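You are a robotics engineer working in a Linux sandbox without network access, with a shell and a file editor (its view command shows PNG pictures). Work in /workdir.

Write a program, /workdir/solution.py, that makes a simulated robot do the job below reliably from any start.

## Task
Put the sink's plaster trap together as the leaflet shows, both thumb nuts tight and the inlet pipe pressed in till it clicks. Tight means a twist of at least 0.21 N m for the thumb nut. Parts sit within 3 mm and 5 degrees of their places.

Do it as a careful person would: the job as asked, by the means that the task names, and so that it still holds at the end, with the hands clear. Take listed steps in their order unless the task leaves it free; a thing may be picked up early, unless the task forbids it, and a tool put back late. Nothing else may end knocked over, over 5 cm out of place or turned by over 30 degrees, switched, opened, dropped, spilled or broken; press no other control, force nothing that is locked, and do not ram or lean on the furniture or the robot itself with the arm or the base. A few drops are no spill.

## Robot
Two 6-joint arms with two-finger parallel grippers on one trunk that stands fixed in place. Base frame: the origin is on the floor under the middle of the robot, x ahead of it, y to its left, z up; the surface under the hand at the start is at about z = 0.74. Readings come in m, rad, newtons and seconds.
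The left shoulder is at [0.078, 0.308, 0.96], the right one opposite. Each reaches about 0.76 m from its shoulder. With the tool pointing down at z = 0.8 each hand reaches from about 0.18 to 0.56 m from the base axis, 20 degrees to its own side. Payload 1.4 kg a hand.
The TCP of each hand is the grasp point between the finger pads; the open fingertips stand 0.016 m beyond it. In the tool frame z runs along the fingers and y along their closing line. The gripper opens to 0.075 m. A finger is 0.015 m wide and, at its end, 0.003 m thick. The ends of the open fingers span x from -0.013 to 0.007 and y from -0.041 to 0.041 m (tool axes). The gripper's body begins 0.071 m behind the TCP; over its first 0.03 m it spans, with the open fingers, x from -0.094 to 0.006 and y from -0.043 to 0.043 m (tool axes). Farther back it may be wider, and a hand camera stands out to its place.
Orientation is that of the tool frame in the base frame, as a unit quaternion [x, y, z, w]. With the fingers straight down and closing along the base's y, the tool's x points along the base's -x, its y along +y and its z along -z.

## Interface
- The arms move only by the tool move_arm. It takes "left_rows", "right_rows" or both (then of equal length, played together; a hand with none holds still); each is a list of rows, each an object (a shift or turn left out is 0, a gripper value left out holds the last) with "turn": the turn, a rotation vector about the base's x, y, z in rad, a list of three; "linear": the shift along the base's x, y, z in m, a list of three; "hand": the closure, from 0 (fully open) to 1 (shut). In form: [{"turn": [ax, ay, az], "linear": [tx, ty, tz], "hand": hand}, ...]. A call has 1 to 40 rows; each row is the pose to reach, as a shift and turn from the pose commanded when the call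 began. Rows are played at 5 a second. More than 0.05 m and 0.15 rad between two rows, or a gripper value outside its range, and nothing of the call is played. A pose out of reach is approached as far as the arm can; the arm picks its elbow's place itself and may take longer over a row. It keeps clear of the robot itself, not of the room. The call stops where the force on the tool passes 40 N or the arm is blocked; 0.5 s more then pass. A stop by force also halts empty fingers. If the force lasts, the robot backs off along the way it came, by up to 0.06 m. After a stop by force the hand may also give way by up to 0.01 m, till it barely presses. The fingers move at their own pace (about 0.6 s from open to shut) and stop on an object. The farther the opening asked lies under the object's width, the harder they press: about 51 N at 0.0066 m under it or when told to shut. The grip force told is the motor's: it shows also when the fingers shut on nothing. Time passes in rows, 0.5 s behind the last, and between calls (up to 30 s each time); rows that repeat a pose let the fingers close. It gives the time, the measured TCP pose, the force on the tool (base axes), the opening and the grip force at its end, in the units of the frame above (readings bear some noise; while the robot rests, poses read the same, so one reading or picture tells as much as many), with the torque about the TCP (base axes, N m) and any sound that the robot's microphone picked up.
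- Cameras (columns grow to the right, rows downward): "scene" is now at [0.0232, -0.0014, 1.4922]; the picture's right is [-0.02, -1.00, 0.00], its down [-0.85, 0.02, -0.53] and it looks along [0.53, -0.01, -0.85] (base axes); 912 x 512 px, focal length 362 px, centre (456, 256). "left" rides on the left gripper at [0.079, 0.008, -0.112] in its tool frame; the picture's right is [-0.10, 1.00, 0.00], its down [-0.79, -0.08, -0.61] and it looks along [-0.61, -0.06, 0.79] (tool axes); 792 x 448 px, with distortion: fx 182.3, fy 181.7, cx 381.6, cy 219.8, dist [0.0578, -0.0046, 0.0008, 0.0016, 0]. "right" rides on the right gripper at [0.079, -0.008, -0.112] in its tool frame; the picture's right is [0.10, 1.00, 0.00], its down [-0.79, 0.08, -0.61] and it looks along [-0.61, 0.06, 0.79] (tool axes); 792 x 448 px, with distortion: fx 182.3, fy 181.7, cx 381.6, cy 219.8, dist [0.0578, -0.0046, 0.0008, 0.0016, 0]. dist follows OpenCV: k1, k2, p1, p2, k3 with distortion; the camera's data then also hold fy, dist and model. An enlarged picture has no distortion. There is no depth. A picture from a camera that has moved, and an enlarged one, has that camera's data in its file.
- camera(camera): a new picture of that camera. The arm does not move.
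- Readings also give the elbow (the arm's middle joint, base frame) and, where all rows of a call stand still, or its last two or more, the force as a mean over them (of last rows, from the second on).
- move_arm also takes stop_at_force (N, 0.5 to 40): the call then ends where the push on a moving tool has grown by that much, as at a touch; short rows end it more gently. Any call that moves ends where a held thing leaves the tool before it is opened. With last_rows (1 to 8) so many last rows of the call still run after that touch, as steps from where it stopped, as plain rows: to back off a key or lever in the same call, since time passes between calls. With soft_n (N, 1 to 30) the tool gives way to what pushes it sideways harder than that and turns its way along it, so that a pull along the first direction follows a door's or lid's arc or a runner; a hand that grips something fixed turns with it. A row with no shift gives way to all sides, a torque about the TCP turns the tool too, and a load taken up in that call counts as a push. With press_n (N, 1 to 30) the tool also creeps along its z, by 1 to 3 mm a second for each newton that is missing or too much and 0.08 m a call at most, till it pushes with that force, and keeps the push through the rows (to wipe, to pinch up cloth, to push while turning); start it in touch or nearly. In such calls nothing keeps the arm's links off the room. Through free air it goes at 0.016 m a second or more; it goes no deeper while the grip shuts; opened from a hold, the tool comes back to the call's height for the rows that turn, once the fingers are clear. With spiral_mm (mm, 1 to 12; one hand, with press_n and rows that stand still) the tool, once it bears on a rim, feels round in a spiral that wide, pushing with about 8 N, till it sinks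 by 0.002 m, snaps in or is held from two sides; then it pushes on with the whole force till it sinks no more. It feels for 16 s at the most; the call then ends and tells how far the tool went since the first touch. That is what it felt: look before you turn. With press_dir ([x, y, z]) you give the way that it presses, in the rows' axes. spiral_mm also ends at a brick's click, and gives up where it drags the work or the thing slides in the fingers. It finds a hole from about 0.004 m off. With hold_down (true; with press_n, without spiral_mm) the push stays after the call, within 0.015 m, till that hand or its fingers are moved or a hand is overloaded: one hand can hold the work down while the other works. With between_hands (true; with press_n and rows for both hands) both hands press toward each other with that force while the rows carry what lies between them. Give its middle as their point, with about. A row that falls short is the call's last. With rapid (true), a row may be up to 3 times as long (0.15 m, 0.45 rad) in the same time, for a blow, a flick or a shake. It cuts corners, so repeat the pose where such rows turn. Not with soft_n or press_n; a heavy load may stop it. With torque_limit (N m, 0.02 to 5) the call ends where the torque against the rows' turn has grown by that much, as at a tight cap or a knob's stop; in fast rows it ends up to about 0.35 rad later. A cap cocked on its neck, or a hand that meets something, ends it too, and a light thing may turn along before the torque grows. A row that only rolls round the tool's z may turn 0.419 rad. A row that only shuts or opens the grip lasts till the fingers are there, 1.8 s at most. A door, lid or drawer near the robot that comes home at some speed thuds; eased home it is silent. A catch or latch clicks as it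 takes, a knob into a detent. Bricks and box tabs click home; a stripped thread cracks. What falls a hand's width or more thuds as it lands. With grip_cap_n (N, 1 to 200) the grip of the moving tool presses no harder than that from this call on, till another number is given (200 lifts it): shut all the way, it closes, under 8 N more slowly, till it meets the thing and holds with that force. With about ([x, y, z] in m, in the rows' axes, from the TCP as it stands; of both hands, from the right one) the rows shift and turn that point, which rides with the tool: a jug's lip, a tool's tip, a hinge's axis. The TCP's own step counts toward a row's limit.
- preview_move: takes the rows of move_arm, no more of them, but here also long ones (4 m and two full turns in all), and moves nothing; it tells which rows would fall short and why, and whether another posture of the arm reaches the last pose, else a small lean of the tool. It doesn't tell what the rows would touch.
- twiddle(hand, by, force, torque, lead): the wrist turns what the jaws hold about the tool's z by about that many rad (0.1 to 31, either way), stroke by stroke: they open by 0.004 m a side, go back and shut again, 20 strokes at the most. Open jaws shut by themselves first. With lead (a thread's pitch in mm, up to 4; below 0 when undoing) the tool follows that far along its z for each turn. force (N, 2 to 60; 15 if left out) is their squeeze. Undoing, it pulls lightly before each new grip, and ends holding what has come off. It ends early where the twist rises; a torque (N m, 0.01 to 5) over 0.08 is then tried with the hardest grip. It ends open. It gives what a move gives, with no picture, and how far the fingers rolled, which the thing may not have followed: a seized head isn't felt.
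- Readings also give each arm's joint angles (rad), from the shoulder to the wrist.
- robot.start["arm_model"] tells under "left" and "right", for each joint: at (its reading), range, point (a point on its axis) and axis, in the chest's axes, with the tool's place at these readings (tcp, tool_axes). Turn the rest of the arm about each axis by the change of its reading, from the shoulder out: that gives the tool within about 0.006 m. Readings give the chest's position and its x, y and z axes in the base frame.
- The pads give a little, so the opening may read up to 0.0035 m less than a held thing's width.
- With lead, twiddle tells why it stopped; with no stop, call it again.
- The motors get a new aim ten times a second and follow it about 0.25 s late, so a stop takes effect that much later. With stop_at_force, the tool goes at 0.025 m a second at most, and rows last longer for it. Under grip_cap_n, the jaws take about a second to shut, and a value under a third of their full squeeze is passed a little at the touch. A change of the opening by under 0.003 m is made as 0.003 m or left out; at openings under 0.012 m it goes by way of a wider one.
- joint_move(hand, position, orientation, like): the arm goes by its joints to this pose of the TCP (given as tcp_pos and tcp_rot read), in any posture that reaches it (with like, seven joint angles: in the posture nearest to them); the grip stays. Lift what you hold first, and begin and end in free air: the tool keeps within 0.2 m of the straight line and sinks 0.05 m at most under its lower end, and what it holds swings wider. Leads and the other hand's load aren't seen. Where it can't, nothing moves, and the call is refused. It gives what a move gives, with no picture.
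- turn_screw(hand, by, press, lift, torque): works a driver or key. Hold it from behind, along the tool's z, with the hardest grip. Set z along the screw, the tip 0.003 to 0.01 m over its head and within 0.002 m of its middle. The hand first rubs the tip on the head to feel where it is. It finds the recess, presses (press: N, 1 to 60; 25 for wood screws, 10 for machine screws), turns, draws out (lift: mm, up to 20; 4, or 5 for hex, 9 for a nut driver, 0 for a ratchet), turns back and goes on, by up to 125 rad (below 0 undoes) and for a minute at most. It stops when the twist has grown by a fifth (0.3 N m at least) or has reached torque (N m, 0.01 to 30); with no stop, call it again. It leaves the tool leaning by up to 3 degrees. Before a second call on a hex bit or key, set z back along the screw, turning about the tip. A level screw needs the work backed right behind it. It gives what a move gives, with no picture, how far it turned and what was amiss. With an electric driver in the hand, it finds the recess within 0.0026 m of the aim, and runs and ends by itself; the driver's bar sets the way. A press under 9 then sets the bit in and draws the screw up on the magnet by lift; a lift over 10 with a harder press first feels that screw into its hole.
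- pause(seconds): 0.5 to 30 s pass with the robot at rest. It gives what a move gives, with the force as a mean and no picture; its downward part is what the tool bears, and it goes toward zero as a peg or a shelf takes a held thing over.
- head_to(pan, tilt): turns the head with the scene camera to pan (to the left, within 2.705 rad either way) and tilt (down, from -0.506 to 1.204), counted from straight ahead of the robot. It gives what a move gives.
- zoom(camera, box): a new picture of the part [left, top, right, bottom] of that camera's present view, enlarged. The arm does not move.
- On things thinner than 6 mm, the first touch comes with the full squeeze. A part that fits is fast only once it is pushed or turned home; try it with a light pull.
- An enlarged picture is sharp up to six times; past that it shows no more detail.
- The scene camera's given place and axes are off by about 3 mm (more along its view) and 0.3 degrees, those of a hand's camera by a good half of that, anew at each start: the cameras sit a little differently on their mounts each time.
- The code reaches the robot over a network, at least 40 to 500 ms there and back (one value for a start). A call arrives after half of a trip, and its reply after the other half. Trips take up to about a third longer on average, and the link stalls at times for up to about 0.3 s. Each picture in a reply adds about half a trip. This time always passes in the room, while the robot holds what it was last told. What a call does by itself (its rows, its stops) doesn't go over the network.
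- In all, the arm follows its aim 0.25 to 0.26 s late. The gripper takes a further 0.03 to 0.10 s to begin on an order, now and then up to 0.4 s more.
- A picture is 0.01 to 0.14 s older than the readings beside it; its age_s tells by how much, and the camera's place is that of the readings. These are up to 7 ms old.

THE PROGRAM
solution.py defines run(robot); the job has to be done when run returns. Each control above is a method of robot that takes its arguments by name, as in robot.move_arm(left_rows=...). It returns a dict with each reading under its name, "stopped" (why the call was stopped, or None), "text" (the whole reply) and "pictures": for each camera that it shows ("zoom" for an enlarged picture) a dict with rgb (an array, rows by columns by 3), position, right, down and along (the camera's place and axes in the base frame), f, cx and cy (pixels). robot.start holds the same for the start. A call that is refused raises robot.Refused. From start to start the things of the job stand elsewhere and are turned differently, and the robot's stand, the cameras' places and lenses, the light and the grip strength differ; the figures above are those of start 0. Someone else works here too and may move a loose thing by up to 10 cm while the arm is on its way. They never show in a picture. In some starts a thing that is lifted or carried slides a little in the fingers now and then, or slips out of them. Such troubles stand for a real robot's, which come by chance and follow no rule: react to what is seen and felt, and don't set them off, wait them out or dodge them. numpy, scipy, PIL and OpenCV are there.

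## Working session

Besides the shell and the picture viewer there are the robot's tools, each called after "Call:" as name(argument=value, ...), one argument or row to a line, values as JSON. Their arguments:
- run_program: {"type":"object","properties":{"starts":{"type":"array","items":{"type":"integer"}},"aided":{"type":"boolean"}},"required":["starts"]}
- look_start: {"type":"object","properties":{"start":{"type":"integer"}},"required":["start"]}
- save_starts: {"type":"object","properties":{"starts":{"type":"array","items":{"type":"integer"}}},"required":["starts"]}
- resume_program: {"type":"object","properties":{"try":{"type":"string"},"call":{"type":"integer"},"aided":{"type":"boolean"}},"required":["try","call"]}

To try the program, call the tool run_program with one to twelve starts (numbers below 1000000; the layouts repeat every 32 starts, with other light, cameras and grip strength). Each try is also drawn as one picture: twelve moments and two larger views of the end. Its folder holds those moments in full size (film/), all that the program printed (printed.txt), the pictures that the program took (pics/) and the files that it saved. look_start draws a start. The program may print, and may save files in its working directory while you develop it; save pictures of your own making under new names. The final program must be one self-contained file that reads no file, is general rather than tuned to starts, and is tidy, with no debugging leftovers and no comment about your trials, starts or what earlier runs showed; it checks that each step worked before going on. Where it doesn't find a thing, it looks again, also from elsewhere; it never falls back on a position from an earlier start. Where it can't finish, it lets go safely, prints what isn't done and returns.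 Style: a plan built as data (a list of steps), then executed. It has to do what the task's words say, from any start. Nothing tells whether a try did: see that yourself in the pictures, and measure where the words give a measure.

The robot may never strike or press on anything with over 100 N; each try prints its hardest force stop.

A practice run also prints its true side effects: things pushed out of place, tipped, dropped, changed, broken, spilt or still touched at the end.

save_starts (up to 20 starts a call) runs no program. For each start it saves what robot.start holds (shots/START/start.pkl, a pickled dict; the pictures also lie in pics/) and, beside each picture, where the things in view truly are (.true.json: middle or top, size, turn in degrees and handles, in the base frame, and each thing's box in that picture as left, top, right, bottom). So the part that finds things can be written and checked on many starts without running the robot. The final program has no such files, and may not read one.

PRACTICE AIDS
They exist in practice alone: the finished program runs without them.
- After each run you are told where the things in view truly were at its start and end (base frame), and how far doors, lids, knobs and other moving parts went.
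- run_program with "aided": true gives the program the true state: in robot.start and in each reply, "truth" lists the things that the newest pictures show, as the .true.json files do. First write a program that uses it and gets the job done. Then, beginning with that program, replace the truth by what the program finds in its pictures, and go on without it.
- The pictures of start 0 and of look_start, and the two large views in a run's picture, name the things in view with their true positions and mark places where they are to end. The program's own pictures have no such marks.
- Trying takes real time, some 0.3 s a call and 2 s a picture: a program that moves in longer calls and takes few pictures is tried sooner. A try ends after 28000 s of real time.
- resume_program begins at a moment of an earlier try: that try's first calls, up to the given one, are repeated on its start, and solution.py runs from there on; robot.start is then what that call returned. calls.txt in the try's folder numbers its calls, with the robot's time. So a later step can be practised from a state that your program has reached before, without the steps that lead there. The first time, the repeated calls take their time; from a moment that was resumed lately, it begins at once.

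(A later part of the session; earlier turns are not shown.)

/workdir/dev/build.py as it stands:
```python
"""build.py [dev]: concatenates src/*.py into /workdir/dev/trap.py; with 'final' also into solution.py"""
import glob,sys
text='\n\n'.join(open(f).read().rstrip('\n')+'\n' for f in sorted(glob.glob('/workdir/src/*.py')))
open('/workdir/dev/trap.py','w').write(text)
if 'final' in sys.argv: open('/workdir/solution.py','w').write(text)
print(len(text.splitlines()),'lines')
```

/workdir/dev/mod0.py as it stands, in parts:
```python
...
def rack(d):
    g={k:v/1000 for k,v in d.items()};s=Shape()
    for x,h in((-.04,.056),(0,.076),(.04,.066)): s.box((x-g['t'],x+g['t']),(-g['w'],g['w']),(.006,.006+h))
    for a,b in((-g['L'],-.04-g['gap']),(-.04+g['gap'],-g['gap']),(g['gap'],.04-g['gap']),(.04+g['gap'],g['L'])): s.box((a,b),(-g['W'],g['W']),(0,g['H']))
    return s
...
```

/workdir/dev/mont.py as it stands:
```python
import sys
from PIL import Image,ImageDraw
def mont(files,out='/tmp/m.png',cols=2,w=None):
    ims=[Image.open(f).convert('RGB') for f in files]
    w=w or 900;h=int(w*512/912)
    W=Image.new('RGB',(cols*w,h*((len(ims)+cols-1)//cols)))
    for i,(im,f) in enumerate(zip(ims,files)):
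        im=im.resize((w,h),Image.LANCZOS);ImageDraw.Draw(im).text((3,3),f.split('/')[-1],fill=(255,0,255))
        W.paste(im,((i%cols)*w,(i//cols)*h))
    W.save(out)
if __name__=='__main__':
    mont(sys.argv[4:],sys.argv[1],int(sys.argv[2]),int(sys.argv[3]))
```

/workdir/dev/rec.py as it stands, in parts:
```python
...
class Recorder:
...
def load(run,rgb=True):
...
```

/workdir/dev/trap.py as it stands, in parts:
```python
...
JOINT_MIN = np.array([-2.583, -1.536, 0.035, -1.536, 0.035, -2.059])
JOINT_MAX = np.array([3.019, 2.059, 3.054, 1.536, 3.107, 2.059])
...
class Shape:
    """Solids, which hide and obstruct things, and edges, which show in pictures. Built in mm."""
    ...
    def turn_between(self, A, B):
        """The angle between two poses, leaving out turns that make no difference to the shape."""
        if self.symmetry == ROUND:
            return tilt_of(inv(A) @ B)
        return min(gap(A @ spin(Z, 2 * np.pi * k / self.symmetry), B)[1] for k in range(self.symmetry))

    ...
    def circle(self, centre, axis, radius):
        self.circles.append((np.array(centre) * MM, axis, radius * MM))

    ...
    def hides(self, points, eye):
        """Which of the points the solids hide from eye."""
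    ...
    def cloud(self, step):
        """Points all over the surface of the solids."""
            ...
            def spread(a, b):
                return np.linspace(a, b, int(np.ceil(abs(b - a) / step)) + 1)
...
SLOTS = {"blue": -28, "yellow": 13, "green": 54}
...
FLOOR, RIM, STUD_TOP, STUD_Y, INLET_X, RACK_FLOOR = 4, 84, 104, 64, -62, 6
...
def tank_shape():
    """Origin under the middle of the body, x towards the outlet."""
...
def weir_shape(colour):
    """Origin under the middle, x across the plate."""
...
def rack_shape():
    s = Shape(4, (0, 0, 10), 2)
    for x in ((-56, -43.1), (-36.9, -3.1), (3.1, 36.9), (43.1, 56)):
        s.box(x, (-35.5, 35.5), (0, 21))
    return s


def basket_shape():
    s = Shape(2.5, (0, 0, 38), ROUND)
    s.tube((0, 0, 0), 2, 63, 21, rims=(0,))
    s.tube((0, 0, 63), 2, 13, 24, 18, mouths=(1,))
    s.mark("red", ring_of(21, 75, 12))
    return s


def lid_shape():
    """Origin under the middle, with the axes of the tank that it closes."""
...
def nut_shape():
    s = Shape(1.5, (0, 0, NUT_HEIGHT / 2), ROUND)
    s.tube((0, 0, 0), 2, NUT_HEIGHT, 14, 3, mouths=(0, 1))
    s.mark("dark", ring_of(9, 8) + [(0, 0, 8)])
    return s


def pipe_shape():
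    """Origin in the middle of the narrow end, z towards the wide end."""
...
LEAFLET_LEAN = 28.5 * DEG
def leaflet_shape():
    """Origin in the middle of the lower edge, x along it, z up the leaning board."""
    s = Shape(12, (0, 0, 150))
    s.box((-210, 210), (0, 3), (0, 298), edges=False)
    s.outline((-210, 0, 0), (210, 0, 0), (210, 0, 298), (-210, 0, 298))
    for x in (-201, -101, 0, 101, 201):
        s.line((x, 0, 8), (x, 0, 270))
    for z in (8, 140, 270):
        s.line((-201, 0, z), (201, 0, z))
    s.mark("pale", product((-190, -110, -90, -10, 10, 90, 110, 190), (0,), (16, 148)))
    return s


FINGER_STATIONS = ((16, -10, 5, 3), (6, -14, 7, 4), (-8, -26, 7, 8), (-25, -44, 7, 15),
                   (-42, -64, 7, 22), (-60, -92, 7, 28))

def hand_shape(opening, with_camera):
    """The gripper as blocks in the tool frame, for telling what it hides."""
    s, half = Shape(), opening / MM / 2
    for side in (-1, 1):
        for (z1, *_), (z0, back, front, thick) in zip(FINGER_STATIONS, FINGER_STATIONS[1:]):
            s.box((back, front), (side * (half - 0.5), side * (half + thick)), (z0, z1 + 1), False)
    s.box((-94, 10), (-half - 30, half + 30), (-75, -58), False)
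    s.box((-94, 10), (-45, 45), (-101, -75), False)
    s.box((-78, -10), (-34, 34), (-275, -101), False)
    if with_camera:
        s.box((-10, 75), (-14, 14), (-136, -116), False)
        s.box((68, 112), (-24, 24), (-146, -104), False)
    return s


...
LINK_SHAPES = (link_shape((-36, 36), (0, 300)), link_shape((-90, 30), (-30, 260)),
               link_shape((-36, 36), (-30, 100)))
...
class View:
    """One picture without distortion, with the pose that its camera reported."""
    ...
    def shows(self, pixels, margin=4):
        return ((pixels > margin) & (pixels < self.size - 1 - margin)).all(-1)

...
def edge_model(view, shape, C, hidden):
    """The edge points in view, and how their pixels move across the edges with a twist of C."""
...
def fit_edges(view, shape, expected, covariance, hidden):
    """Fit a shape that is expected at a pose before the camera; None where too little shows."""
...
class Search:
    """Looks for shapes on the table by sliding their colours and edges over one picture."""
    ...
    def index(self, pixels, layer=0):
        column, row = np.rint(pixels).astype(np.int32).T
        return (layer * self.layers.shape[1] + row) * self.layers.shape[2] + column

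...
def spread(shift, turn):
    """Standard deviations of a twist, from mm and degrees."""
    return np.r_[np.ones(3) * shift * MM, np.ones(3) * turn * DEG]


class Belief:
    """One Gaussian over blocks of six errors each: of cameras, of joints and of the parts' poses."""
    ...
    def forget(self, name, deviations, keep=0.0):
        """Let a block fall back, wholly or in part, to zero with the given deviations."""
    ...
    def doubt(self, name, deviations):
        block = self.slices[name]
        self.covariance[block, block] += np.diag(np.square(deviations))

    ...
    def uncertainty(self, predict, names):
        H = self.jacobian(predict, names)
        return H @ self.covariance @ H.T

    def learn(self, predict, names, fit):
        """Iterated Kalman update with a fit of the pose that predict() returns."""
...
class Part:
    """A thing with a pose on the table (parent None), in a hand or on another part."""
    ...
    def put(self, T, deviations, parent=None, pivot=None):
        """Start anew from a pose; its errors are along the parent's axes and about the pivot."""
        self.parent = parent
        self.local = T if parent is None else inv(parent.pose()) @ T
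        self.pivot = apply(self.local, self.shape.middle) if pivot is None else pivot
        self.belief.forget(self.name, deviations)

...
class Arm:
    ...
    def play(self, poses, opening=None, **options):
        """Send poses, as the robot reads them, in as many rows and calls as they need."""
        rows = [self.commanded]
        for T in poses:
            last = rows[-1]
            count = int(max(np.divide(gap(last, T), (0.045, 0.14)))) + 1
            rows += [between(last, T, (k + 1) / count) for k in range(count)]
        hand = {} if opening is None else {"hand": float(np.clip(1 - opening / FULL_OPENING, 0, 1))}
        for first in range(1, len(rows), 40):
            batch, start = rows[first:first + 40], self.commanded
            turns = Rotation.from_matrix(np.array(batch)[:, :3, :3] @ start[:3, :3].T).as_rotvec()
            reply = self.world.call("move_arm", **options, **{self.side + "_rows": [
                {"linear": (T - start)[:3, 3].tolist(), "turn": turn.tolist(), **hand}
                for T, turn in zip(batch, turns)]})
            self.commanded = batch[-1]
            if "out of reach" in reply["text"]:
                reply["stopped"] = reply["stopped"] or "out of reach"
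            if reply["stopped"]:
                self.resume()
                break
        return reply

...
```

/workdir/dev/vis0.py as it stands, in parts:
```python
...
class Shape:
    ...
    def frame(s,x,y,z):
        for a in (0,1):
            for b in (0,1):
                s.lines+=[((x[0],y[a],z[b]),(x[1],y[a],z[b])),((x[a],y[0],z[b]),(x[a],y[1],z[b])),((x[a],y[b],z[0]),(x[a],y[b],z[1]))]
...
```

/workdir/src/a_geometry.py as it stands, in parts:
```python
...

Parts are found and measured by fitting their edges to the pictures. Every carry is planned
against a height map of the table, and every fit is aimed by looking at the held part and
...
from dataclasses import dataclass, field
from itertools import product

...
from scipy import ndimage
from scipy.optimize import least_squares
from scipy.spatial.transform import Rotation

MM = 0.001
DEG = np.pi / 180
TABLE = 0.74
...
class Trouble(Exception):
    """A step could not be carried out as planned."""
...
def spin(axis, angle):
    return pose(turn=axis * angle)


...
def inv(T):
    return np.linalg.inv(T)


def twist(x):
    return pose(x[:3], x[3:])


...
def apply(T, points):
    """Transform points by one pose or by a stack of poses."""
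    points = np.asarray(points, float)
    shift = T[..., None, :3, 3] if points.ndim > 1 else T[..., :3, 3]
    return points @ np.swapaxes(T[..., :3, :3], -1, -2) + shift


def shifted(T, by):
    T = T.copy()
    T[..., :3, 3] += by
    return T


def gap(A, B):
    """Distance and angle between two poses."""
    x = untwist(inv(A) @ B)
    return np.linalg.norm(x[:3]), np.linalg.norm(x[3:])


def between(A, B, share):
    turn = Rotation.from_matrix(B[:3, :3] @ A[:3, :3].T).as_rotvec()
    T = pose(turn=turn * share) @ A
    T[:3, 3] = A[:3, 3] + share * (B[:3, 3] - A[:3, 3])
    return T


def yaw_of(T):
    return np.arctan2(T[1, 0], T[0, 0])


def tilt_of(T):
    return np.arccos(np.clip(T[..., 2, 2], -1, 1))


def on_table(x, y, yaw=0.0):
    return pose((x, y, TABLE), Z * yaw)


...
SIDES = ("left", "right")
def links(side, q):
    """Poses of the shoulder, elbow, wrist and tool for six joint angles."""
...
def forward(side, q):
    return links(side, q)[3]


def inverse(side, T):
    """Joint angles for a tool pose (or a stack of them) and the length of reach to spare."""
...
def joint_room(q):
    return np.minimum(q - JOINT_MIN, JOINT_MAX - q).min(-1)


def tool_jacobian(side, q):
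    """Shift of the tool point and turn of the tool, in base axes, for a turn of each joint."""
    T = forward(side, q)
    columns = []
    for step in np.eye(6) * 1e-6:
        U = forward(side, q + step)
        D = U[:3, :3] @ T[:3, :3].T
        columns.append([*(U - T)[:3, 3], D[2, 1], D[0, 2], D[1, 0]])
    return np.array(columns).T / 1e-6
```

```bash
cd /workdir
python3 - <<'E'
s=open('/workdir/src/a_geometry.py').read()
s=s[:s.index("\n\ndef tool_jacobian")]
s=s.replace("from itertools import product","from functools import cache\nfrom itertools import product").replace("from scipy.optimize import least_squares\n","")
open('/workdir/src/a_geometry.py','w').write(s)
s=open('/workdir/src/b_shapes.py').read()
s=s.replace("s.box((-210, 210), (0, 3), (0, 298), edges=False)","s.box((-210, 210), (0, 45), (0, 298), edges=False)")
s=s.replace("def hand_shape(opening, with_camera):\n","@cache\ndef hand_shape(opening, with_camera):\n").replace('''"""The gripper as blocks in the tool frame, for telling what it hides."""
    s, half = Shape(), opening / MM / 2''','''"""The gripper at an opening in mm, as blocks in the tool frame."""
    s, half = Shape(), opening / 2''')
s+='''

@cache
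def finger_points(opening):
    """Points on the fingers at an opening in mm, close enough to feel out narrow gaps."""
    stations = np.array(FINGER_STATIONS, float)[::-1]
    points = []
    for z in (16, 10, 3, -5, -14, -24, -35, -47):
        back, front, thick = (np.interp(z, stations[:, 0], column) for column in stations.T[1:])
        for x in np.linspace(back, front, int((front - back) / 8) + 2):
            points += [(x, side * (opening / 2 + out), z) for side in (-1, 1) for out in (0, thick)]
    return np.array(points) * MM


@cache
def palm_points(opening):
    points = hand_shape(opening, True).cloud(22 * MM)
    return points[points[:, 2] < -55 * MM]
'''
open('/workdir/src/b_shapes.py','w').write(s)
E
cat > src/e_arm.py <<'E'
# ---------------------------------------------------------------- arms

FULL_OPENING = 0.075
FRICTION = np.array([0.18, 0.75, 0.55, 0.3, 0.28, 0.33]) * DEG
SHAKE = np.array([0.5, 1.5, -1.2, 0.8, 0.6, 0.7]) * DEG
PLAY = np.full(6, 0.2 * DEG)


class Arm:
    """One arm. Joint angles are true ones: the readings plus the offsets that the cameras found."""

    def __init__(self, world, side):
        self.world, self.side, self.belief = world, side, world.belief
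        self.belief.forget(side + " joints", np.full(6, 2 * DEG))
        self.belief.forget(side + " play", PLAY)
        self.belief.forget(side + " camera", spread(2, 0.25))
        self.read_joints = np.zeros(6)
        self.read(world.robot.start)
        self.lead = np.stack([np.zeros(6), FRICTION], 1)
        self.lead_covariance = np.tile(np.diag([0.1, 0.04]) * DEG ** 2, (6, 1, 1))
        self.resume()
        self.held = None

    def read(self, reply):
        self.reported = pose(reply[self.side + "_tcp_pos"],
                             Rotation.from_quat(reply[self.side + "_tcp_rot"]).as_rotvec())
        self.opening = reply[self.side + "_grip_width"]
        joints = inverse(self.side, self.reported)[0]
        moved = np.linalg.norm(joints - self.read_joints)
        if moved > 0.006:
            self.belief.forget(self.side + " play", PLAY, 0.9 * np.exp(-moved / 0.5))
        self.read_joints = joints

    def offsets(self):
        return self.belief[self.side + " joints"] + self.belief[self.side + " play"]

    def joints(self):
        return self.read_joints + self.offsets()

    def pose(self):
        return forward(self.side, self.joints())

    def blocks(self):
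        return [self.side + " joints", self.side + " play"]

    def solve(self, T):
        q, spare = inverse(self.side, T)
        if spare < 1 * MM or joint_room(q - self.offsets()) < 0.01:
            raise Trouble(f"the {self.side} arm does not reach the place")
        return q

    def resume(self):
        """Go on from where the arm is, after the robot has changed its own command."""
        self.commanded, self.aim, self.heading = self.reported, self.read_joints, np.zeros(6)
        self.lead[:, 0] = 0
        self.lead_covariance[:, 0, 0] += (0.5 * DEG) ** 2

    def play(self, poses, opening=None, **options):
        """Send poses, as the robot reads them, in as many rows and calls as they need."""
        rows = [self.commanded]
        for T in poses:
            last = rows[-1]
            count = int(max(np.divide(gap(last, T), (0.045, 0.14)))) + 1
            rows += [between(last, T, (k + 1) / count) for k in range(count)]
        hand = {} if opening is None else {"hand": float(np.clip(1 - opening / FULL_OPENING, 0, 1))}
        for first in range(1, len(rows), 40):
            batch, start = rows[first:first + 40], self.commanded
            turns = Rotation.from_matrix(np.array(batch)[:, :3, :3] @ start[:3, :3].T).as_rotvec()
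            reply = self.world.call("move_arm", **options, **{self.side + "_rows": [
                {"linear": (T - start)[:3, 3].tolist(), "turn": turn.tolist(), **hand}
                for T, turn in zip(batch, turns)]})
            self.commanded = batch[-1]
            if reply["stopped"]:
                self.resume()
                break
        return reply

    def grip(self, opening, **options):
        return self.play([self.commanded], opening, **options)

    def command(self, aim, heading):
        return forward(self.side, aim + self.lead[:, 0] + self.lead[:, 1] * heading)

    def learn_lead(self, joints, noise):
        """Correct the sag and the friction of some joints from how far they stayed behind."""
        behind = inverse(self.side, self.commanded)[0] - self.read_joints
        for j in np.flatnonzero(joints):
            h = np.array([1, self.heading[j]])
            P = self.lead_covariance[j] + np.diag([0.08, 0.04]) ** 2 * DEG ** 2
            gain = P @ h / (h @ P @ h + noise ** 2)
            self.lead[j] += gain * np.clip(behind[j] - h @ self.lead[j], -DEG, DEG)
            self.lead_covariance[j] = P - np.outer(gain, h @ P)
        self.lead[:, 0] = np.clip(self.lead[:, 0], -2.5 * DEG, 2.5 * DEG)
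        self.lead[:, 1] = np.clip(self.lead[:, 1], 0.4 * FRICTION, 2 * FRICTION)

    def follow(self, path, free=True, **options):
        """Pass through joint angles, one a row, leading each joint by what friction holds it back."""
        poses, before = [], self.read_joints
        for aim in np.array(path) - self.offsets():
            self.heading = np.clip(self.heading + (aim - self.aim) / (0.15 * DEG), -1, 1)
            self.aim = aim
            poses.append(self.command(aim, self.heading))
        reply = self.play(poses, **options)
        if free:
            if reply["stopped"] or np.abs(self.aim - self.read_joints).max() > 3.5 * DEG:
                raise Trouble(f"the {self.side} arm was held up on its way")
            self.learn_lead((np.abs(self.heading) == 1) & (np.abs(self.aim - before) > DEG), 0.2 * DEG)
        return reply

    def go(self, waypoints, **options):
        """Move through joint angles, easing into each of them."""
        path = [self.aim + self.offsets()]
        for q in waypoints:
            start = path[-1]
            travel = np.divide(gap(forward(self.side, start), forward(self.side, q)), (0.04, 0.13))
            path += [start + (q - start) * share for share in eased(max(*travel, np.abs(q - start).max() / 0.13))]
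        return self.follow(path[1:], **options)

    def slide(self, T, pace=0.015, **options):
        """Move the tool in a straight line to T, by at most pace a row."""
        start = forward(self.side, self.aim + self.offsets())
        shares = eased(max(np.divide(gap(start, T), (pace, 5 * pace))))
        return self.follow([self.solve(between(start, T, share)) for share in shares], **options)

    def shake(self, poses, strengths):
        """Pass through poses with the joints shaken to and fro, so that friction cannot hold them off."""
        rows = []
        for k, (T, strength) in enumerate(zip(poses, strengths)):
            self.aim = self.solve(T) - self.offsets()
            rows.append(self.command(self.aim + SHAKE * strength * (-1) ** k, 0))
        self.heading = np.zeros(6)
        return self.play(rows + [self.command(self.aim, 0)])

    def settle(self, T, within, tries=4, strength=1.0):
        """Bring the tool to T in free air, with shakes that die away."""
        for _ in range(tries):
            if gap(self.pose(), T)[0] < within:
                break
            self.shake([T] * 16, np.linspace(strength, 0.15, 16))
            self.learn_lead(np.ones(6), 0.12 * DEG)


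def eased(steps):
    """Shares of a move that begins and ends slowly, and is no faster than one of so many even steps."""
    share = np.linspace(0, 1, int(1.5 * steps) + 3)[1:]
    return share ** 2 * (3 - 2 * share)
E
cat > src/f_world.py <<'E'
# ---------------------------------------------------------------- the room

WORK_AREA = ((0.17, -0.45), (0.85, 0.4))
STANDING = spread((1, 1, 0), (0, 0, 1)) + spread((0, 0, 0.2), (0.1, 0.1, 0))
SEEN = 0.25


def turned(rest, step, upto=360):
    return [spin(Z, angle * DEG) @ rest for angle in np.arange(0, upto, step)]


def lying(shape, tilt):
    """The pose of a shape that lies over the table's origin, with its z tilted that far towards x."""
    T = spin(Y, tilt)
    T = shifted(T, -apply(T, shape.middle) * (1, 1, 0))
    return shifted(T, -Z * apply(T, shape.cloud(MM * 2))[:, 2].min())


def loose(shift, turn):
    """Deviations of a thing on the table that may be off by so many mm and degrees."""
    return spread((shift, shift, 0.2), (0.1, 0.1, turn))


def gripped(shift, turn):
    """Deviations of a thing between the pads, which leave it free only in their plane."""
    return spread((shift, 0.5, shift), (1, turn, 1))


class World:
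    """The robot, and all that its cameras have told about itself and the things before it."""

    def __init__(self, robot):
        self.robot, self.belief = robot, Belief()
        self.belief.forget("scene camera", spread((4, 4, 6), 0.4))
        self.arms = {side: Arm(self, side) for side in SIDES}
        self.lenses = {name: {**picture, "rgb": None, "size": np.array(picture["rgb"].shape[1::-1])}
                       for name, picture in robot.start["pictures"].items()}
        self.mounts = {name: View(name, picture).reported for name, picture in robot.start["pictures"].items()}
        for side, arm in self.arms.items():
            self.mounts[side] = inv(arm.reported) @ self.mounts[side]
        self.parts, self.sounds = [], []
        self.plain = None

        upright = np.eye(4)
        self.tank = self.add("tank", tank_shape(), turned(upright, 5))
        self.lid = self.add("lid", lid_shape(), turned(upright, 5))
        self.weirs = [self.add(colour + " weir", weir_shape(colour), turned(pose(Z * RACK_FLOOR * MM), 6, 180))
                      for colour in SLOTS]
        self.basket = self.add("basket", basket_shape(), [upright] + turned(lying(basket_shape(), 87 * DEG), 12))
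        self.nuts = [self.add(name, nut_shape(), [upright]) for name in ("first nut", "second nut")]
        self.pipe = self.add("pipe", pipe_shape(), [upright, lying(pipe_shape(), np.pi)]
                             + turned(lying(pipe_shape(), 83 * DEG), 12))
        self.rack = self.add("rack", rack_shape(), None)
        self.leaflet = self.add("leaflet", leaflet_shape(), turned(spin(X, -LEAFLET_LEAN), 6))

    def add(self, name, shape, rests):
        self.parts.append(Part(self.belief, name, shape, np.array(rests)))
        return self.parts[-1]

    def known(self, but=()):
        return [part for part in self.parts if part.local is not None and part not in but]

    def call(self, name, **arguments):
        reply = getattr(self.robot, name)(**arguments)
        if "t" in reply:
            for arm in self.arms.values():
                arm.read(reply)
        return reply

    # ---- pictures

    def camera_pose(self, camera, reported):
        T = reported @ twist(self.belief[camera + " camera"])
        if camera in self.arms:
            arm = self.arms[camera]
            return arm.pose() @ inv(arm.reported) @ T
        return T

    def turn_head(self, pan, tilt):
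        """Turn the head and take its whole picture."""
        self.call("head_to", pan=pan, tilt=tilt)
        view = View("scene", self.call("camera", camera="scene")["pictures"]["scene"])
        self.mounts["scene"] = view.reported
        return view

    def picture(self, camera, points, margin=0.012):
        """An enlarged picture of the points and a margin round them."""
        lens, mount = self.lenses[camera], self.mounts[camera]
        T = self.camera_pose(camera, self.arms[camera].reported @ mount if camera in self.arms else mount)
        p = apply(inv(T), points)
        rays = np.clip(p[:, :2] / np.maximum(p[:, 2:], 0.03), -2, 2)
        rays *= 1 + lens.get("dist", [0])[0] * (rays ** 2).sum(1, keepdims=True)
        pixels = np.clip(rays * lens["f"] + (lens["cx"], lens["cy"]), 0, lens["size"])
        extent = np.ptp(pixels, axis=0) + 2 * margin * lens["f"] / max(p[:, 2].mean(), 0.05)
        half = lens["size"] / 2 * np.clip((extent / lens["size"]).max(), 1 / 6, 0.8)
        middle = np.clip((pixels.min(0) + pixels.max(0)) / 2, half, lens["size"] - half)
        box = np.r_[middle - half, middle + half].round(1).tolist()
        return View(camera, self.call("zoom", camera=camera, box=box)["pictures"]["zoom"])

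    def hider(self, view, but=()):
        """A test of which points, given in the camera's frame, lie behind known things or the arms."""
        solids = [(part.shape, part.pose()) for part in self.known(but)]
        for side, arm in self.arms.items():
            *frames, tool = links(side, arm.joints())
            solids.append((hand_shape(round(arm.opening / MM), side != view.camera), tool))
            solids += [] if side == view.camera else zip(LINK_SHAPES, frames)
        camera = self.camera_pose(view.camera, view.reported)
        solids = [(shape, inv(T) @ camera) for shape, T in solids]
        return lambda points: np.any([shape.hides(apply(T, points), T[:3, 3]) for shape, T in solids], 0)

    def prediction(self, view, part):
        """The part's pose before the camera as a function of the belief, and the blocks it depends on."""
        names = [view.camera + " camera"] + part.blocks()
        names += self.arms[view.camera].blocks() if view.camera in self.arms else []
        return lambda: inv(self.camera_pose(view.camera, view.reported)) @ part.pose(), list(dict.fromkeys(names))

    def fit(self, view, part):
        predict, names = self.prediction(view, part)
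        covariance = 1.5 * self.belief.uncertainty(predict, names) + np.diag(spread(0.3, 0.15) ** 2)
        return fit_edges(view, part.shape, predict(), covariance, self.hider(view, [part]))

    def measure(self, view, part):
        """Learn from the part's edges in a picture, allowing that it has moved a little. True if it shows."""
        fit = self.fit(view, part)
        if fit is None or fit.shown < 0.2:
            return False
        if fit.support < 0.5 and part is not self.rack:
            covariance = self.belief.covariance.copy()
            self.belief.doubt(part.name, gripped(4, 6) if isinstance(part.parent, Arm) else
                              loose(5, 4) if part.parent is None else spread(3, 3))
            wider = self.fit(view, part)
            if wider and wider.support > max(SEEN, fit.support) + 0.06:
                fit = wider
            else:
                self.belief.covariance = covariance
        if fit.support > SEEN:
            self.belief.learn(*self.prediction(view, part), fit)
        return fit.support > SEEN

    def look(self, camera, parts, points=None, margin=0.012):
        """Measure parts in one picture of them, or of the given points; returns those that show."""
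        if points is None:
            points = np.vstack([apply(part.pose(), part.shape.cloud(0.02)) for part in parts])
        view = self.picture(camera, points, margin)
        return [part for part in parts if self.measure(view, part)]

    # ---- finding things

    def overview(self):
        (near, right), (far, left) = WORK_AREA
        return self.picture("scene", np.array(list(product((near, far), (right, left), (TABLE,)))))

    def explained(self, view, point):
        """Whether a known thing stands at the point or hides it."""
        above = point + np.array([0, 0, 0.3])
        camera = inv(self.camera_pose(view.camera, view.reported))
        return self.hider(view)(apply(camera, [point]))[0] or any(
            part.shape.hides(apply(inv(part.pose()), [point * (1, 1, 0) + Z * TABLE]),
                             apply(inv(part.pose()), above))[0] for part in self.known())

    def find(self, search, part, enough=0.35):
        """Try the likeliest poses in close pictures and keep the best. True if one bears out."""
        part.local, best = None, None
        candidates = [(score, T) for score, T in search.candidates(part.shape, part.rests, 12)
                      if not self.explained(search.view, apply(T, part.shape.middle))][:4]
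        for score, T in candidates:
            if best and (score < 0.6 * candidates[0][0] or (best[0].support > 0.5 and part.shape.symmetry > 1)):
                break
            part.put(T, loose(3, 4))
            view = self.picture(search.view.camera, apply(T, part.shape.cloud(0.02)), 0.02)
            fit = self.fit(view, part)
            if fit and fit.shown > 0.3 and fit.support > (best[0].support if best else enough):
                best = fit, view, T
        part.local = None
        if best:
            fit, view, T = best
            part.put(T, loose(30, 20))
            self.belief.learn(*self.prediction(view, part), fit)
            self.measure(view, part)
        return best is not None

    def find_rack(self):
        """The rack is where the weirs stand in it."""
        weirs = [weir for weir in self.weirs if weir.local is not None]
        middle = np.mean([weir.middle() for weir in weirs], 0)
        self.rack.put(on_table(*middle[:2], yaw_of(weirs[0].pose())), loose(3, 2))
        self.look("scene", [self.rack, *weirs])

    def find_leaflet(self, view):
        search = Search(view, self.camera_pose("scene", view.reported), ((0.25, -0.6), (1.0, 0.4)), 8 * MM)
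        return self.find(search, self.leaflet, 0.3)

    def take_stock(self):
        """Check every loose part in a new overview, and search for those that are not where they were."""
        view = self.overview()
        parts = [part for part in self.parts if part.parent is None and part not in (self.rack, self.leaflet)]
        missing = [part for part in parts if part.local is None or not self.measure(view, part)]
        for part in missing:
            part.local = None
        for part in missing:
            if part is missing[0] or missing[0] is self.tank and part is missing[1]:
                search = Search(view, self.camera_pose("scene", view.reported), WORK_AREA)
            self.find(search, part)
        return view
E
cat > dev/hooks.py <<'E'
"""Development logging and overlays, patched onto trap.py."""
import sys,time,pickle,os,numpy as np,cv2,trap
from trap import *
from PIL import Image
np.set_printoptions(precision=1,suppress=True,linewidth=170)
COUNT=[0];KEEP={'dir':None}
def short(T): return '(%.1f %.1f %.1f y%.1f t%.1f)'%(*(T[:3,3]*1000),yaw_of(T)/DEG,tilt_of(T)/DEG)
def overlay(view,items,path):
    im=np.clip(view.rgb,0,255).astype(np.uint8).copy()
    for pixels,col in items:
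        for u in pixels:
            if abs(u).max()<3000: cv2.circle(im,(int(u[0]*16),int(u[1]*16)),14,col,-1,cv2.LINE_AA,4)
    Image.fromarray(im).save(path,quality=88)
def install(save=None):
    KEEP['dir']=save
    fit0=World.fit;pic0=World.picture
    def picture(self,*a,**k):
        v=pic0(self,*a,**k);v.n=getattr(self.robot,'n',0);v.items=[];return v
    def fit(self,view,part):
        pred=self.prediction(view,part)[0]();f=fit0(self,view,part)
        if f is None: print('      fit #%d %s %s: none'%(getattr(view,'n',0),view.camera,part.name));return f
        m=part.shape.middle;d=(apply(f.C,m)-apply(pred,m))@self.camera_pose(view.camera,view.reported)[:3,:3].T
        print('      fit #%d %s %s: sup %.2f shown %.2f d %s r %.1f'%(getattr(view,'n',0),view.camera,part.name,f.support,f.shown,d*1000,part.shape.turn_between(pred,f.C)/DEG))
        if KEEP['dir'] and hasattr(view,'items'):
            view.items=[i for i in view.items if i[2] is not part]+[(edge_model(view,part.shape,f.C,self.hider(view,[part]))[0],(255,0,255) if f.support>SEEN else (255,0,0),part)]
            overlay(view,[i[:2] for i in view.items],'%s/o%04d.jpg'%(KEEP['dir'],view.n))
        return f
    World.fit=fit;World.picture=picture
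E
cat > solution.py <<'E'
import os;os.environ['OMP_NUM_THREADS']='1'
import sys; sys.path.insert(0,'/workdir/dev')
from trap import *
import rec,hooks,time
DOWN=spin(Y,np.pi)
def tool(p,az,lean=0): return pose(p,Z*az*DEG)@spin(Y,-lean*DEG)@DOWN
def run(robot):
    sys.stdout=open('log.txt','w',buffering=1);os.mkdir('ov');hooks.install('ov')
    w=World(rec.Recorder(robot));t=time.time()
    for side,sg in(('right',-1),('left',1)):
        a=w.arms[side];q=a.joints();q0=inverse(side,tool([.2,sg*.45,1.06],sg*55))[0];qa=q0.copy();qa[0]=q[0]
        a.go([qa,q0])
    v=w.turn_head(0.0,1.0)
    w.find_leaflet(v);print(time.time()-t)
    w.take_stock();w.find_rack();print(time.time()-t)
    v=w.take_stock();print(time.time()-t)
    for p in w.known():print(p.name,hooks.short(shifted(p.pose(),p.middle()-p.pose()[:3,3])))
    print(w.belief['scene camera']/spread(1,1))
E
python3 dev/build.py
```

```text
1080 lines
```

Call:
run_program(
  starts=[2,9],
)

```text
start 2: the program crashed; ended at 1 s after 1 calls; force stops 0; side effects: none; picture: runs/012_start2/film.png
truly, at the start (base frame, m): trap tank middle [0.481, -0.065, 0.792], turned -180.0 degrees; tall blue weir middle [0.7, 0.0, 0.784], turned 180.0 degrees; middle yellow weir middle [0.66, 0.0, 0.779], turned 180.0 degrees; low green weir middle [0.74, 0.0, 0.774], turned 180.0 degrees; strainer basket middle [0.275, -0.226, 0.778], turned -51.0 degrees; trap lid middle [0.521, 0.138, 0.753], turned 179.0 degrees; thumb nut middle [0.362, 0.168, 0.748], turned -124.0 degrees; thumb nut middle [0.279, 0.062, 0.748], turned 142.0 degrees; inlet pipe middle [0.281, -0.025, 0.759], turned 40.0 degrees; trap leaflet middle [0.549, -0.281, 0.873], turned 176.0 degrees
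truly, at the end (base frame, m): trap tank middle [0.481, -0.065, 0.792], turned -180.0 degrees; tall blue weir middle [0.7, 0.0, 0.784], turned 180.0 degrees; middle yellow weir middle [0.66, 0.0, 0.779], turned 180.0 degrees; low green weir middle [0.74, 0.0, 0.774], turned 180.0 degrees; strainer basket middle [0.275, -0.226, 0.778], turned -51.0 degrees; trap lid middle [0.521, 0.138, 0.753], turned 179.0 degrees; thumb nut middle [0.362, 0.168, 0.748], turned -124.0 degrees; thumb nut middle [0.279, 0.062, 0.748], turned 142.0 degrees; inlet pipe middle [0.281, -0.025, 0.759], turned 40.0 degrees; trap leaflet middle [0.549, -0.281, 0.873], turned 176.0 degrees
Traceback (most recent call last):
  File "solution.py", line 12, in run
    a.go([qa,q0])
    ~~~~^^^^^^^^^
  File "/workdir/dev/trap.py", line 845, in go
    return self.follow(path[1:], **options)
           ~~~~~~~~~~~^^^^^^^^^^^^^^^^^^^^^
  File "/workdir/dev/trap.py", line 834, in follow
    raise Trouble(f"the {self.side} arm was held up on its way")
trap.Trouble: the right arm was held up on its way

start 9: the program crashed; ended at 1 s after 1 calls; force stops 0; side effects: none; picture: runs/012_start9/film.png
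truly, at the start (base frame, m): trap tank middle [0.53, -0.057, 0.792], turned -86.0 degrees; tall blue weir middle [0.45, 0.15, 0.784], turned -90.0 degrees; middle yellow weir middle [0.45, 0.11, 0.779], turned -90.0 degrees; low green weir middle [0.45, 0.19, 0.774], turned -90.0 degrees; strainer basket middle [0.482, -0.238, 0.778], turned -173.0 degrees; trap lid middle [0.329, -0.079, 0.753], turned -85.0 degrees; thumb nut middle [0.244, -0.243, 0.748], turned 122.0 degrees; thumb nut middle [0.619, -0.224, 0.748], turned 93.0 degrees; inlet pipe middle [0.343, -0.231, 0.759], turned -163.0 degrees; yellow pot middle [0.35, 0.352, 0.754], turned -78.0 degrees; brown mailer right inner wall middle [0.361, 0.434, 0.741], turned to 0.0 degrees (shut 90.0, open 0.0); brown mailer right wall top middle [0.361, 0.462, 0.741], turned to 0.0 degrees (shut 90.0, open 0.0); brown mailer right front ear middle [0.288, 0.499, 0.741], turned to -0.0 degrees (shut 90.0, open 0.0); brown mailer right outer wall middle [0.361, 0.491, 0.741], turned to -0.0 degrees (shut 90.0, open 0.0); plaster tablet middle [0.435, 0.348, 0.75], turned -4.0 degrees; brown mailer right back ear middle [0.434, 0.499, 0.741], turned to 0.0 degrees (shut 90.0, open 0.0)
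truly, at the end (base frame, m): trap tank middle [0.53, -0.057, 0.792], turned -86.0 degrees; tall blue weir middle [0.45, 0.15, 0.784], turned -90.0 degrees; middle yellow weir middle [0.45, 0.11, 0.779], turned -90.0 degrees; low green weir middle [0.45, 0.19, 0.774], turned -90.0 degrees; strainer basket middle [0.482, -0.238, 0.778], turned -173.0 degrees; trap lid middle [0.329, -0.079, 0.753], turned -85.0 degrees; thumb nut middle [0.244, -0.243, 0.748], turned 122.0 degrees; thumb nut middle [0.619, -0.224, 0.748], turned 93.0 degrees; inlet pipe middle [0.343, -0.231, 0.759], turned -163.0 degrees; yellow pot middle [0.35, 0.352, 0.754], turned -78.0 degrees; brown mailer right inner wall middle [0.361, 0.434, 0.741], turned to 0.0 degrees (shut 90.0, open 0.0); brown mailer right wall top middle [0.361, 0.462, 0.741], turned to 0.0 degrees (shut 90.0, open 0.0); brown mailer right front ear middle [0.288, 0.499, 0.741], turned to -0.0 degrees (shut 90.0, open 0.0); brown mailer right outer wall middle [0.361, 0.491, 0.741], turned to -0.0 degrees (shut 90.0, open 0.0); plaster tablet middle [0.435, 0.348, 0.75], turned -4.0 degrees; brown mailer right back ear middle [0.434, 0.499, 0.741], turned to 0.0 degrees (shut 90.0, open 0.0)
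truly, parts that move: brown mailer right inner wall turns from 90 (shut) to 0 (open) degrees: 0 at the start, 0 to 0 on the way, 0 at the end; brown mailer right wall top turns from 90 (shut) to 0 (open) degrees: 0 at the start, 0 to 0 on the way, 0 at the end; brown mailer right front ear turns from 90 (shut) to 0 (open) degrees: -0 at the start, -0 to -0 on the way, -0 at the end; brown mailer right outer wall turns from 90 (shut) to 0 (open) degrees: -0 at the start, -0 to -0 on the way, -0 at the end; brown mailer right back ear turns from 90 (shut) to 0 (open) degrees: 0 at the start, 0 to 0 on the way, 0 at the end
Traceback (most recent call last):
  File "solution.py", line 12, in run
    a.go([qa,q0])
    ~~~~^^^^^^^^^
  File "/workdir/dev/trap.py", line 845, in go
    return self.follow(path[1:], **options)
           ~~~~~~~~~~~^^^^^^^^^^^^^^^^^^^^^
  File "/workdir/dev/trap.py", line 834, in follow
    raise Trouble(f"the {self.side} arm was held up on its way")
trap.Trouble: the right arm was held up on its way
```

```bash
cd /workdir && cat runs/012_start2/log.txt runs/012_start9/log.txt
```

```text
(no output)
```

```bash
cd /workdir/dev; python3 - <<'E'
import rec
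L=rec.load('/workdir/runs/012_start2')
n,k,r=L[1];print(len(k['right_rows']),k['right_rows'][:2],k['right_rows'][-1],r['stopped'],r['text'][:1500])
E
```

```text
27 [{'linear': [-0.003329722345292385, -0.004131843734281479, 0.00390140713607412], 'turn': [0.002296437259328798, -0.00511010011755141, 0.02908262146614241]}, {'linear': [-0.0073575292414712334, -0.010732696557391827, 0.005677715192381472], 'turn': [-0.004206055797458597, -0.0017847728661786323, 0.09058860686382368]}] {'linear': [-0.04742802955401476, -0.32711861512090407, 0.02772032155901094], 'turn': [-0.01427566460946986, 0.006459196674024716, -0.9612790440231229]} None t: 1.1
left_tcp_pos: [0.312, 0.1163, 0.9856]
left_tcp_rot: [0.001, 1.0, -0.006, -0.001]
left_wrist_force: [0.7, 0.5, 0.3]
left_torque: [0.04, -0.05, -0.02]
left_grip_width: 0.075
left_grasp_force: 0.1
left_joint angles: [0.55, 0.29, 0.0, 1.471, 1.377, 1.559, 0.548]
left_elbow: [0.1413, 0.2499, 1.213]
right_tcp_pos: [0.2417, -0.1253, 1.0345]
right_tcp_rot: [-0.026, 1.0, 0.006, 0.0]
right_wrist_force: [0.6, 1.6, 1.2]
right_torque: [0.02, 0.02, -0.09]
right_grip_width: 0.075
right_grasp_force: 0.1
right_joint angles: [0.658, 0.07, 0.0, 1.536, 1.529, 1.56, 0.607]
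right_elbow: [0.09, -0.2769, 1.2228]
right hand out of reach, approached as far as the arm can: row 2 (row 2: joint 4 at its end (1 is at the shoulder); short by 0.005 m and 0.035 rad)
right joints allow a turn about the tool's z of: [1.396, -2.793]
chest position: [0.0001, 0.0001, 0.9601]
chest axes: [[1.0, 0.0, 0.0], [0.0, 1.0, 0.0], [0.0, 0.0, 1.0]]
head pan, tilt: [-0.035, 1.052]
```

```bash
cd /workdir && python3 - <<'E'
s=open('/workdir/src/e_arm.py').read()
s=s.replace('''            if reply["stopped"]:
                self.resume()
                break
''','''            if "out of reach" in reply["text"]:
                reply["stopped"] = reply["stopped"] or "out of reach"
            if reply["stopped"]:
                self.resume()
                break
''')
s=s.replace('''        return forward(self.side, aim + self.lead[:, 0] + self.lead[:, 1] * heading)''','''        q = aim + self.lead[:, 0] + self.lead[:, 1] * heading
        return forward(self.side, np.clip(q, JOINT_MIN + 0.015, JOINT_MAX - 0.015))''')
s=s.replace('''PLAY = np.full(6, 0.2 * DEG)
''','''PLAY = np.full(6, 0.2 * DEG)
PARK = np.array([-0.9, -0.2, 1.75, 1.42, np.pi / 2, 0.0])


def tucked(q):
    """The parking posture, turned to where the arm points at q."""
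    return np.r_[q[0], PARK[1:]]
''')
open('/workdir/src/e_arm.py','w').write(s)
s=open('/workdir/solution.py').read()
s=s.replace("a=w.arms[side];q=a.joints();q0=inverse(side,tool([.2,sg*.45,1.06],sg*55))[0];qa=q0.copy();qa[0]=q[0]\n        a.go([qa,q0])","a=w.arms[side];a.go([tucked(a.joints()),PARK])")
open('/workdir/solution.py','w').write(s)
E
python3 dev/build.py; cd dev; python3 -c "
from trap import *
print(forward('right',PARK)[:3,3],forward('right',tucked([0]))[:3,3])"
```

```text
1089 lines
[ 0.18987202 -0.4636593   1.03953528] [ 0.26892847 -0.3         1.03953528]
```

Call:
run_program(
  starts=[2],
)

```text
start 2: the program ran to its end; ended at 28 s after 27 calls; force stops 0; side effects: none; picture: runs/013_start2/film.png
truly, at the start (base frame, m): trap tank middle [0.481, -0.065, 0.792], turned -180.0 degrees; tall blue weir middle [0.7, 0.0, 0.784], turned 180.0 degrees; middle yellow weir middle [0.66, 0.0, 0.779], turned 180.0 degrees; low green weir middle [0.74, 0.0, 0.774], turned 180.0 degrees; strainer basket middle [0.275, -0.226, 0.778], turned -51.0 degrees; trap lid middle [0.521, 0.138, 0.753], turned 179.0 degrees; thumb nut middle [0.362, 0.168, 0.748], turned -124.0 degrees; thumb nut middle [0.279, 0.062, 0.748], turned 142.0 degrees; inlet pipe middle [0.281, -0.025, 0.759], turned 40.0 degrees; trap leaflet middle [0.549, -0.281, 0.873], turned 176.0 degrees
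truly, at the end (base frame, m): trap tank middle [0.481, -0.065, 0.792], turned -180.0 degrees; tall blue weir middle [0.7, 0.0, 0.784], turned 180.0 degrees; middle yellow weir middle [0.66, 0.0, 0.779], turned 180.0 degrees; low green weir middle [0.74, 0.0, 0.774], turned 180.0 degrees; strainer basket middle [0.275, -0.226, 0.778], turned -51.0 degrees; trap lid middle [0.521, 0.138, 0.753], turned 179.0 degrees; thumb nut middle [0.362, 0.168, 0.748], turned -124.0 degrees; thumb nut middle [0.279, 0.062, 0.748], turned 142.0 degrees; inlet pipe middle [0.281, -0.025, 0.759], turned 40.0 degrees
```

```bash
cd /workdir && cat runs/013_start2/log.txt
```

```text
      fit #5 scene leaflet: sup 0.52 shown 1.00 d [6.7 0.1 5.6] r 0.6
      fit #6 scene leaflet: sup 0.59 shown 1.00 d [4.2 7.4 7.2] r 2.0
      fit #7 scene leaflet: sup 0.53 shown 0.92 d [40.8  3.4 18.9] r 3.8
      fit #8 scene leaflet: sup 0.54 shown 1.00 d [  4.1  18.7 -11.8] r 3.7
      fit #6 scene leaflet: sup 0.59 shown 1.00 d [-0.1  0.1  0.1] r 0.1
24.858829975128174
      fit #10 scene tank: sup 0.55 shown 1.00 d [ 3.   1.1 -2.7] r 1.3
      fit #11 scene tank: sup 0.35 shown 1.00 d [ 2.8 -1.8 -2.4] r 1.3
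      fit #10 scene tank: sup 0.55 shown 1.00 d [ 0.3 -0.  -0.4] r 0.4
      fit #12 scene lid: sup 0.08 shown 0.88 d [ 7.  -6.7 -2.5] r 7.2
      fit #13 scene lid: sup 0.10 shown 0.89 d [5.3 0.6 0.9] r 7.9
      fit #14 scene lid: sup 0.12 shown 0.84 d [-0.7  2.7  1. ] r 7.2
      fit #15 scene lid: sup 0.06 shown 0.86 d [-4.1  0.  -0.3] r 8.3
      fit #16 scene blue weir: sup 0.57 shown 1.00 d [ 1.9 -0.1  0.1] r 5.5
      fit #16 scene blue weir: sup 0.57 shown 1.00 d [ 0.1 -0.1  0.1] r 0.8
      fit #17 scene yellow weir: sup 0.76 shown 0.90 d [0.1 0.5 0.5] r 0.8
      fit #17 scene yellow weir: sup 0.76 shown 0.90 d [-0.3 -0.1  0.3] r 0.6
      fit #18 scene basket: sup 0.51 shown 1.00 d [-0.5  4.1  2. ] r 0.2
      fit #18 scene basket: sup 0.51 shown 1.00 d [-0.6  0.6  1.5] r 0.2
      fit #19 scene first nut: sup 0.59 shown 1.00 d [ 3.4  2.6 -0.9] r 0.7
      fit #19 scene first nut: sup 0.59 shown 1.00 d [ 0.2  0.1 -0.9] r 0.7
      fit #20 scene second nut: sup 0.50 shown 1.00 d [ 0.7  1.  -0.5] r 0.8
      fit #20 scene second nut: sup 0.51 shown 1.00 d [ 0.1  0.  -0.2] r 0.7
      fit #21 scene pipe: sup 0.54 shown 1.00 d [ 0.4  3.4 -0. ] r 4.7
      fit #21 scene pipe: sup 0.54 shown 1.00 d [ 0.  -0.  -0.1] r 0.1
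      fit #22 scene rack: sup 0.60 shown 0.26 d [20.4  0.   1.2] r 0.3
      fit #22 scene blue weir: sup 0.86 shown 0.67 d [ 0.3 -0.1 -0.2] r 0.5
      fit #22 scene yellow weir: sup 0.75 shown 0.73 d [-0.3 -0.   0.1] r 0.6
55.49573302268982
      fit #23 scene tank: sup 0.46 shown 1.00 d [ 0.1 -0.  -0.2] r 0.1
      fit #23 scene tank: sup 0.46 shown 1.00 d [ 0.1 -0.  -0.2] r 0.1
      fit #23 scene blue weir: sup 0.83 shown 0.67 d [ 0.8  0.  -0.7] r 0.3
      fit #23 scene yellow weir: sup 0.66 shown 0.73 d [ 0.4  0.  -0.1] r 0.4
      fit #23 scene basket: sup 0.65 shown 1.00 d [ 0.2 -0.3 -0.2] r 0.3
      fit #23 scene first nut: sup 0.57 shown 1.00 d [ 0.6  0.2 -1.9] r 0.4
      fit #23 scene second nut: sup 0.51 shown 1.00 d [ 0.7  0.3 -1.6] r 0.2
      fit #23 scene pipe: sup 0.51 shown 1.00 d [ 0.4  0.  -1.1] r 0.7
      fit #24 scene lid: sup 0.11 shown 1.00 d [-2.1 -1.3 -0.9] r 6.9
      fit #25 scene lid: sup 0.10 shown 1.00 d [ 2.5 -9.2 -1.4] r 0.8
      fit #26 scene lid: sup 0.10 shown 1.00 d [ 3.  -7.8 -0.1] r 2.8
      fit #27 scene lid: sup 0.19 shown 1.00 d [-2.5 -1.1 -2. ] r 1.6
65.47837734222412
tank (471.6 -73.5 799.9 y-179.2 t0.2)
blue weir (675.4 -7.3 784.0 y0.8 t0.1)
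yellow weir (635.5 -7.7 779.1 y0.7 t0.2)
basket (253.9 -236.0 778.1 y0.4 t0.1)
first nut (255.8 51.0 747.9 y-0.1 t0.1)
second nut (337.3 157.2 748.0 y-0.0 t0.1)
pipe (258.7 -35.1 759.5 y-139.2 t83.0)
rack (676.6 -7.6 750.0 y0.8 t0.0)
leaflet (537.4 242.9 871.8 y91.4 t28.5)
[ 0.4 10.5 -9.2  0.2  0.5 -0.2]
```

```bash
cd /workdir && cp runs/013_start2/pics/004_scene.png /tmp/a.png; python3 dev/mont.py /tmp/m.png 2 800 /tmp/a.png runs/013_start2/ov/o0006.jpg runs/013_start2/ov/o0010.jpg runs/013_start2/ov/o0023.jpg
```

```text
cp: cannot stat 'runs/013_start2/pics/004_scene.png': No such file or directory
Traceback (most recent call last):
  File "/workdir/dev/mont.py", line 12, in <module>
    mont(sys.argv[4:],sys.argv[1],int(sys.argv[2]),int(sys.argv[3]))
    ~~~~^^^^^^^^^^^^^^^^^^^^^^^^^^^^^^^^^^^^^^^^^^^^^^^^^^^^^^^^^^^^
  File "/workdir/dev/mont.py", line 4, in mont
    ims=[Image.open(f).convert('RGB') for f in files]
         ~~~~~~~~~~^^^
FileNotFoundError: [Errno 2] No such file or directory: '/tmp/a.png'
```

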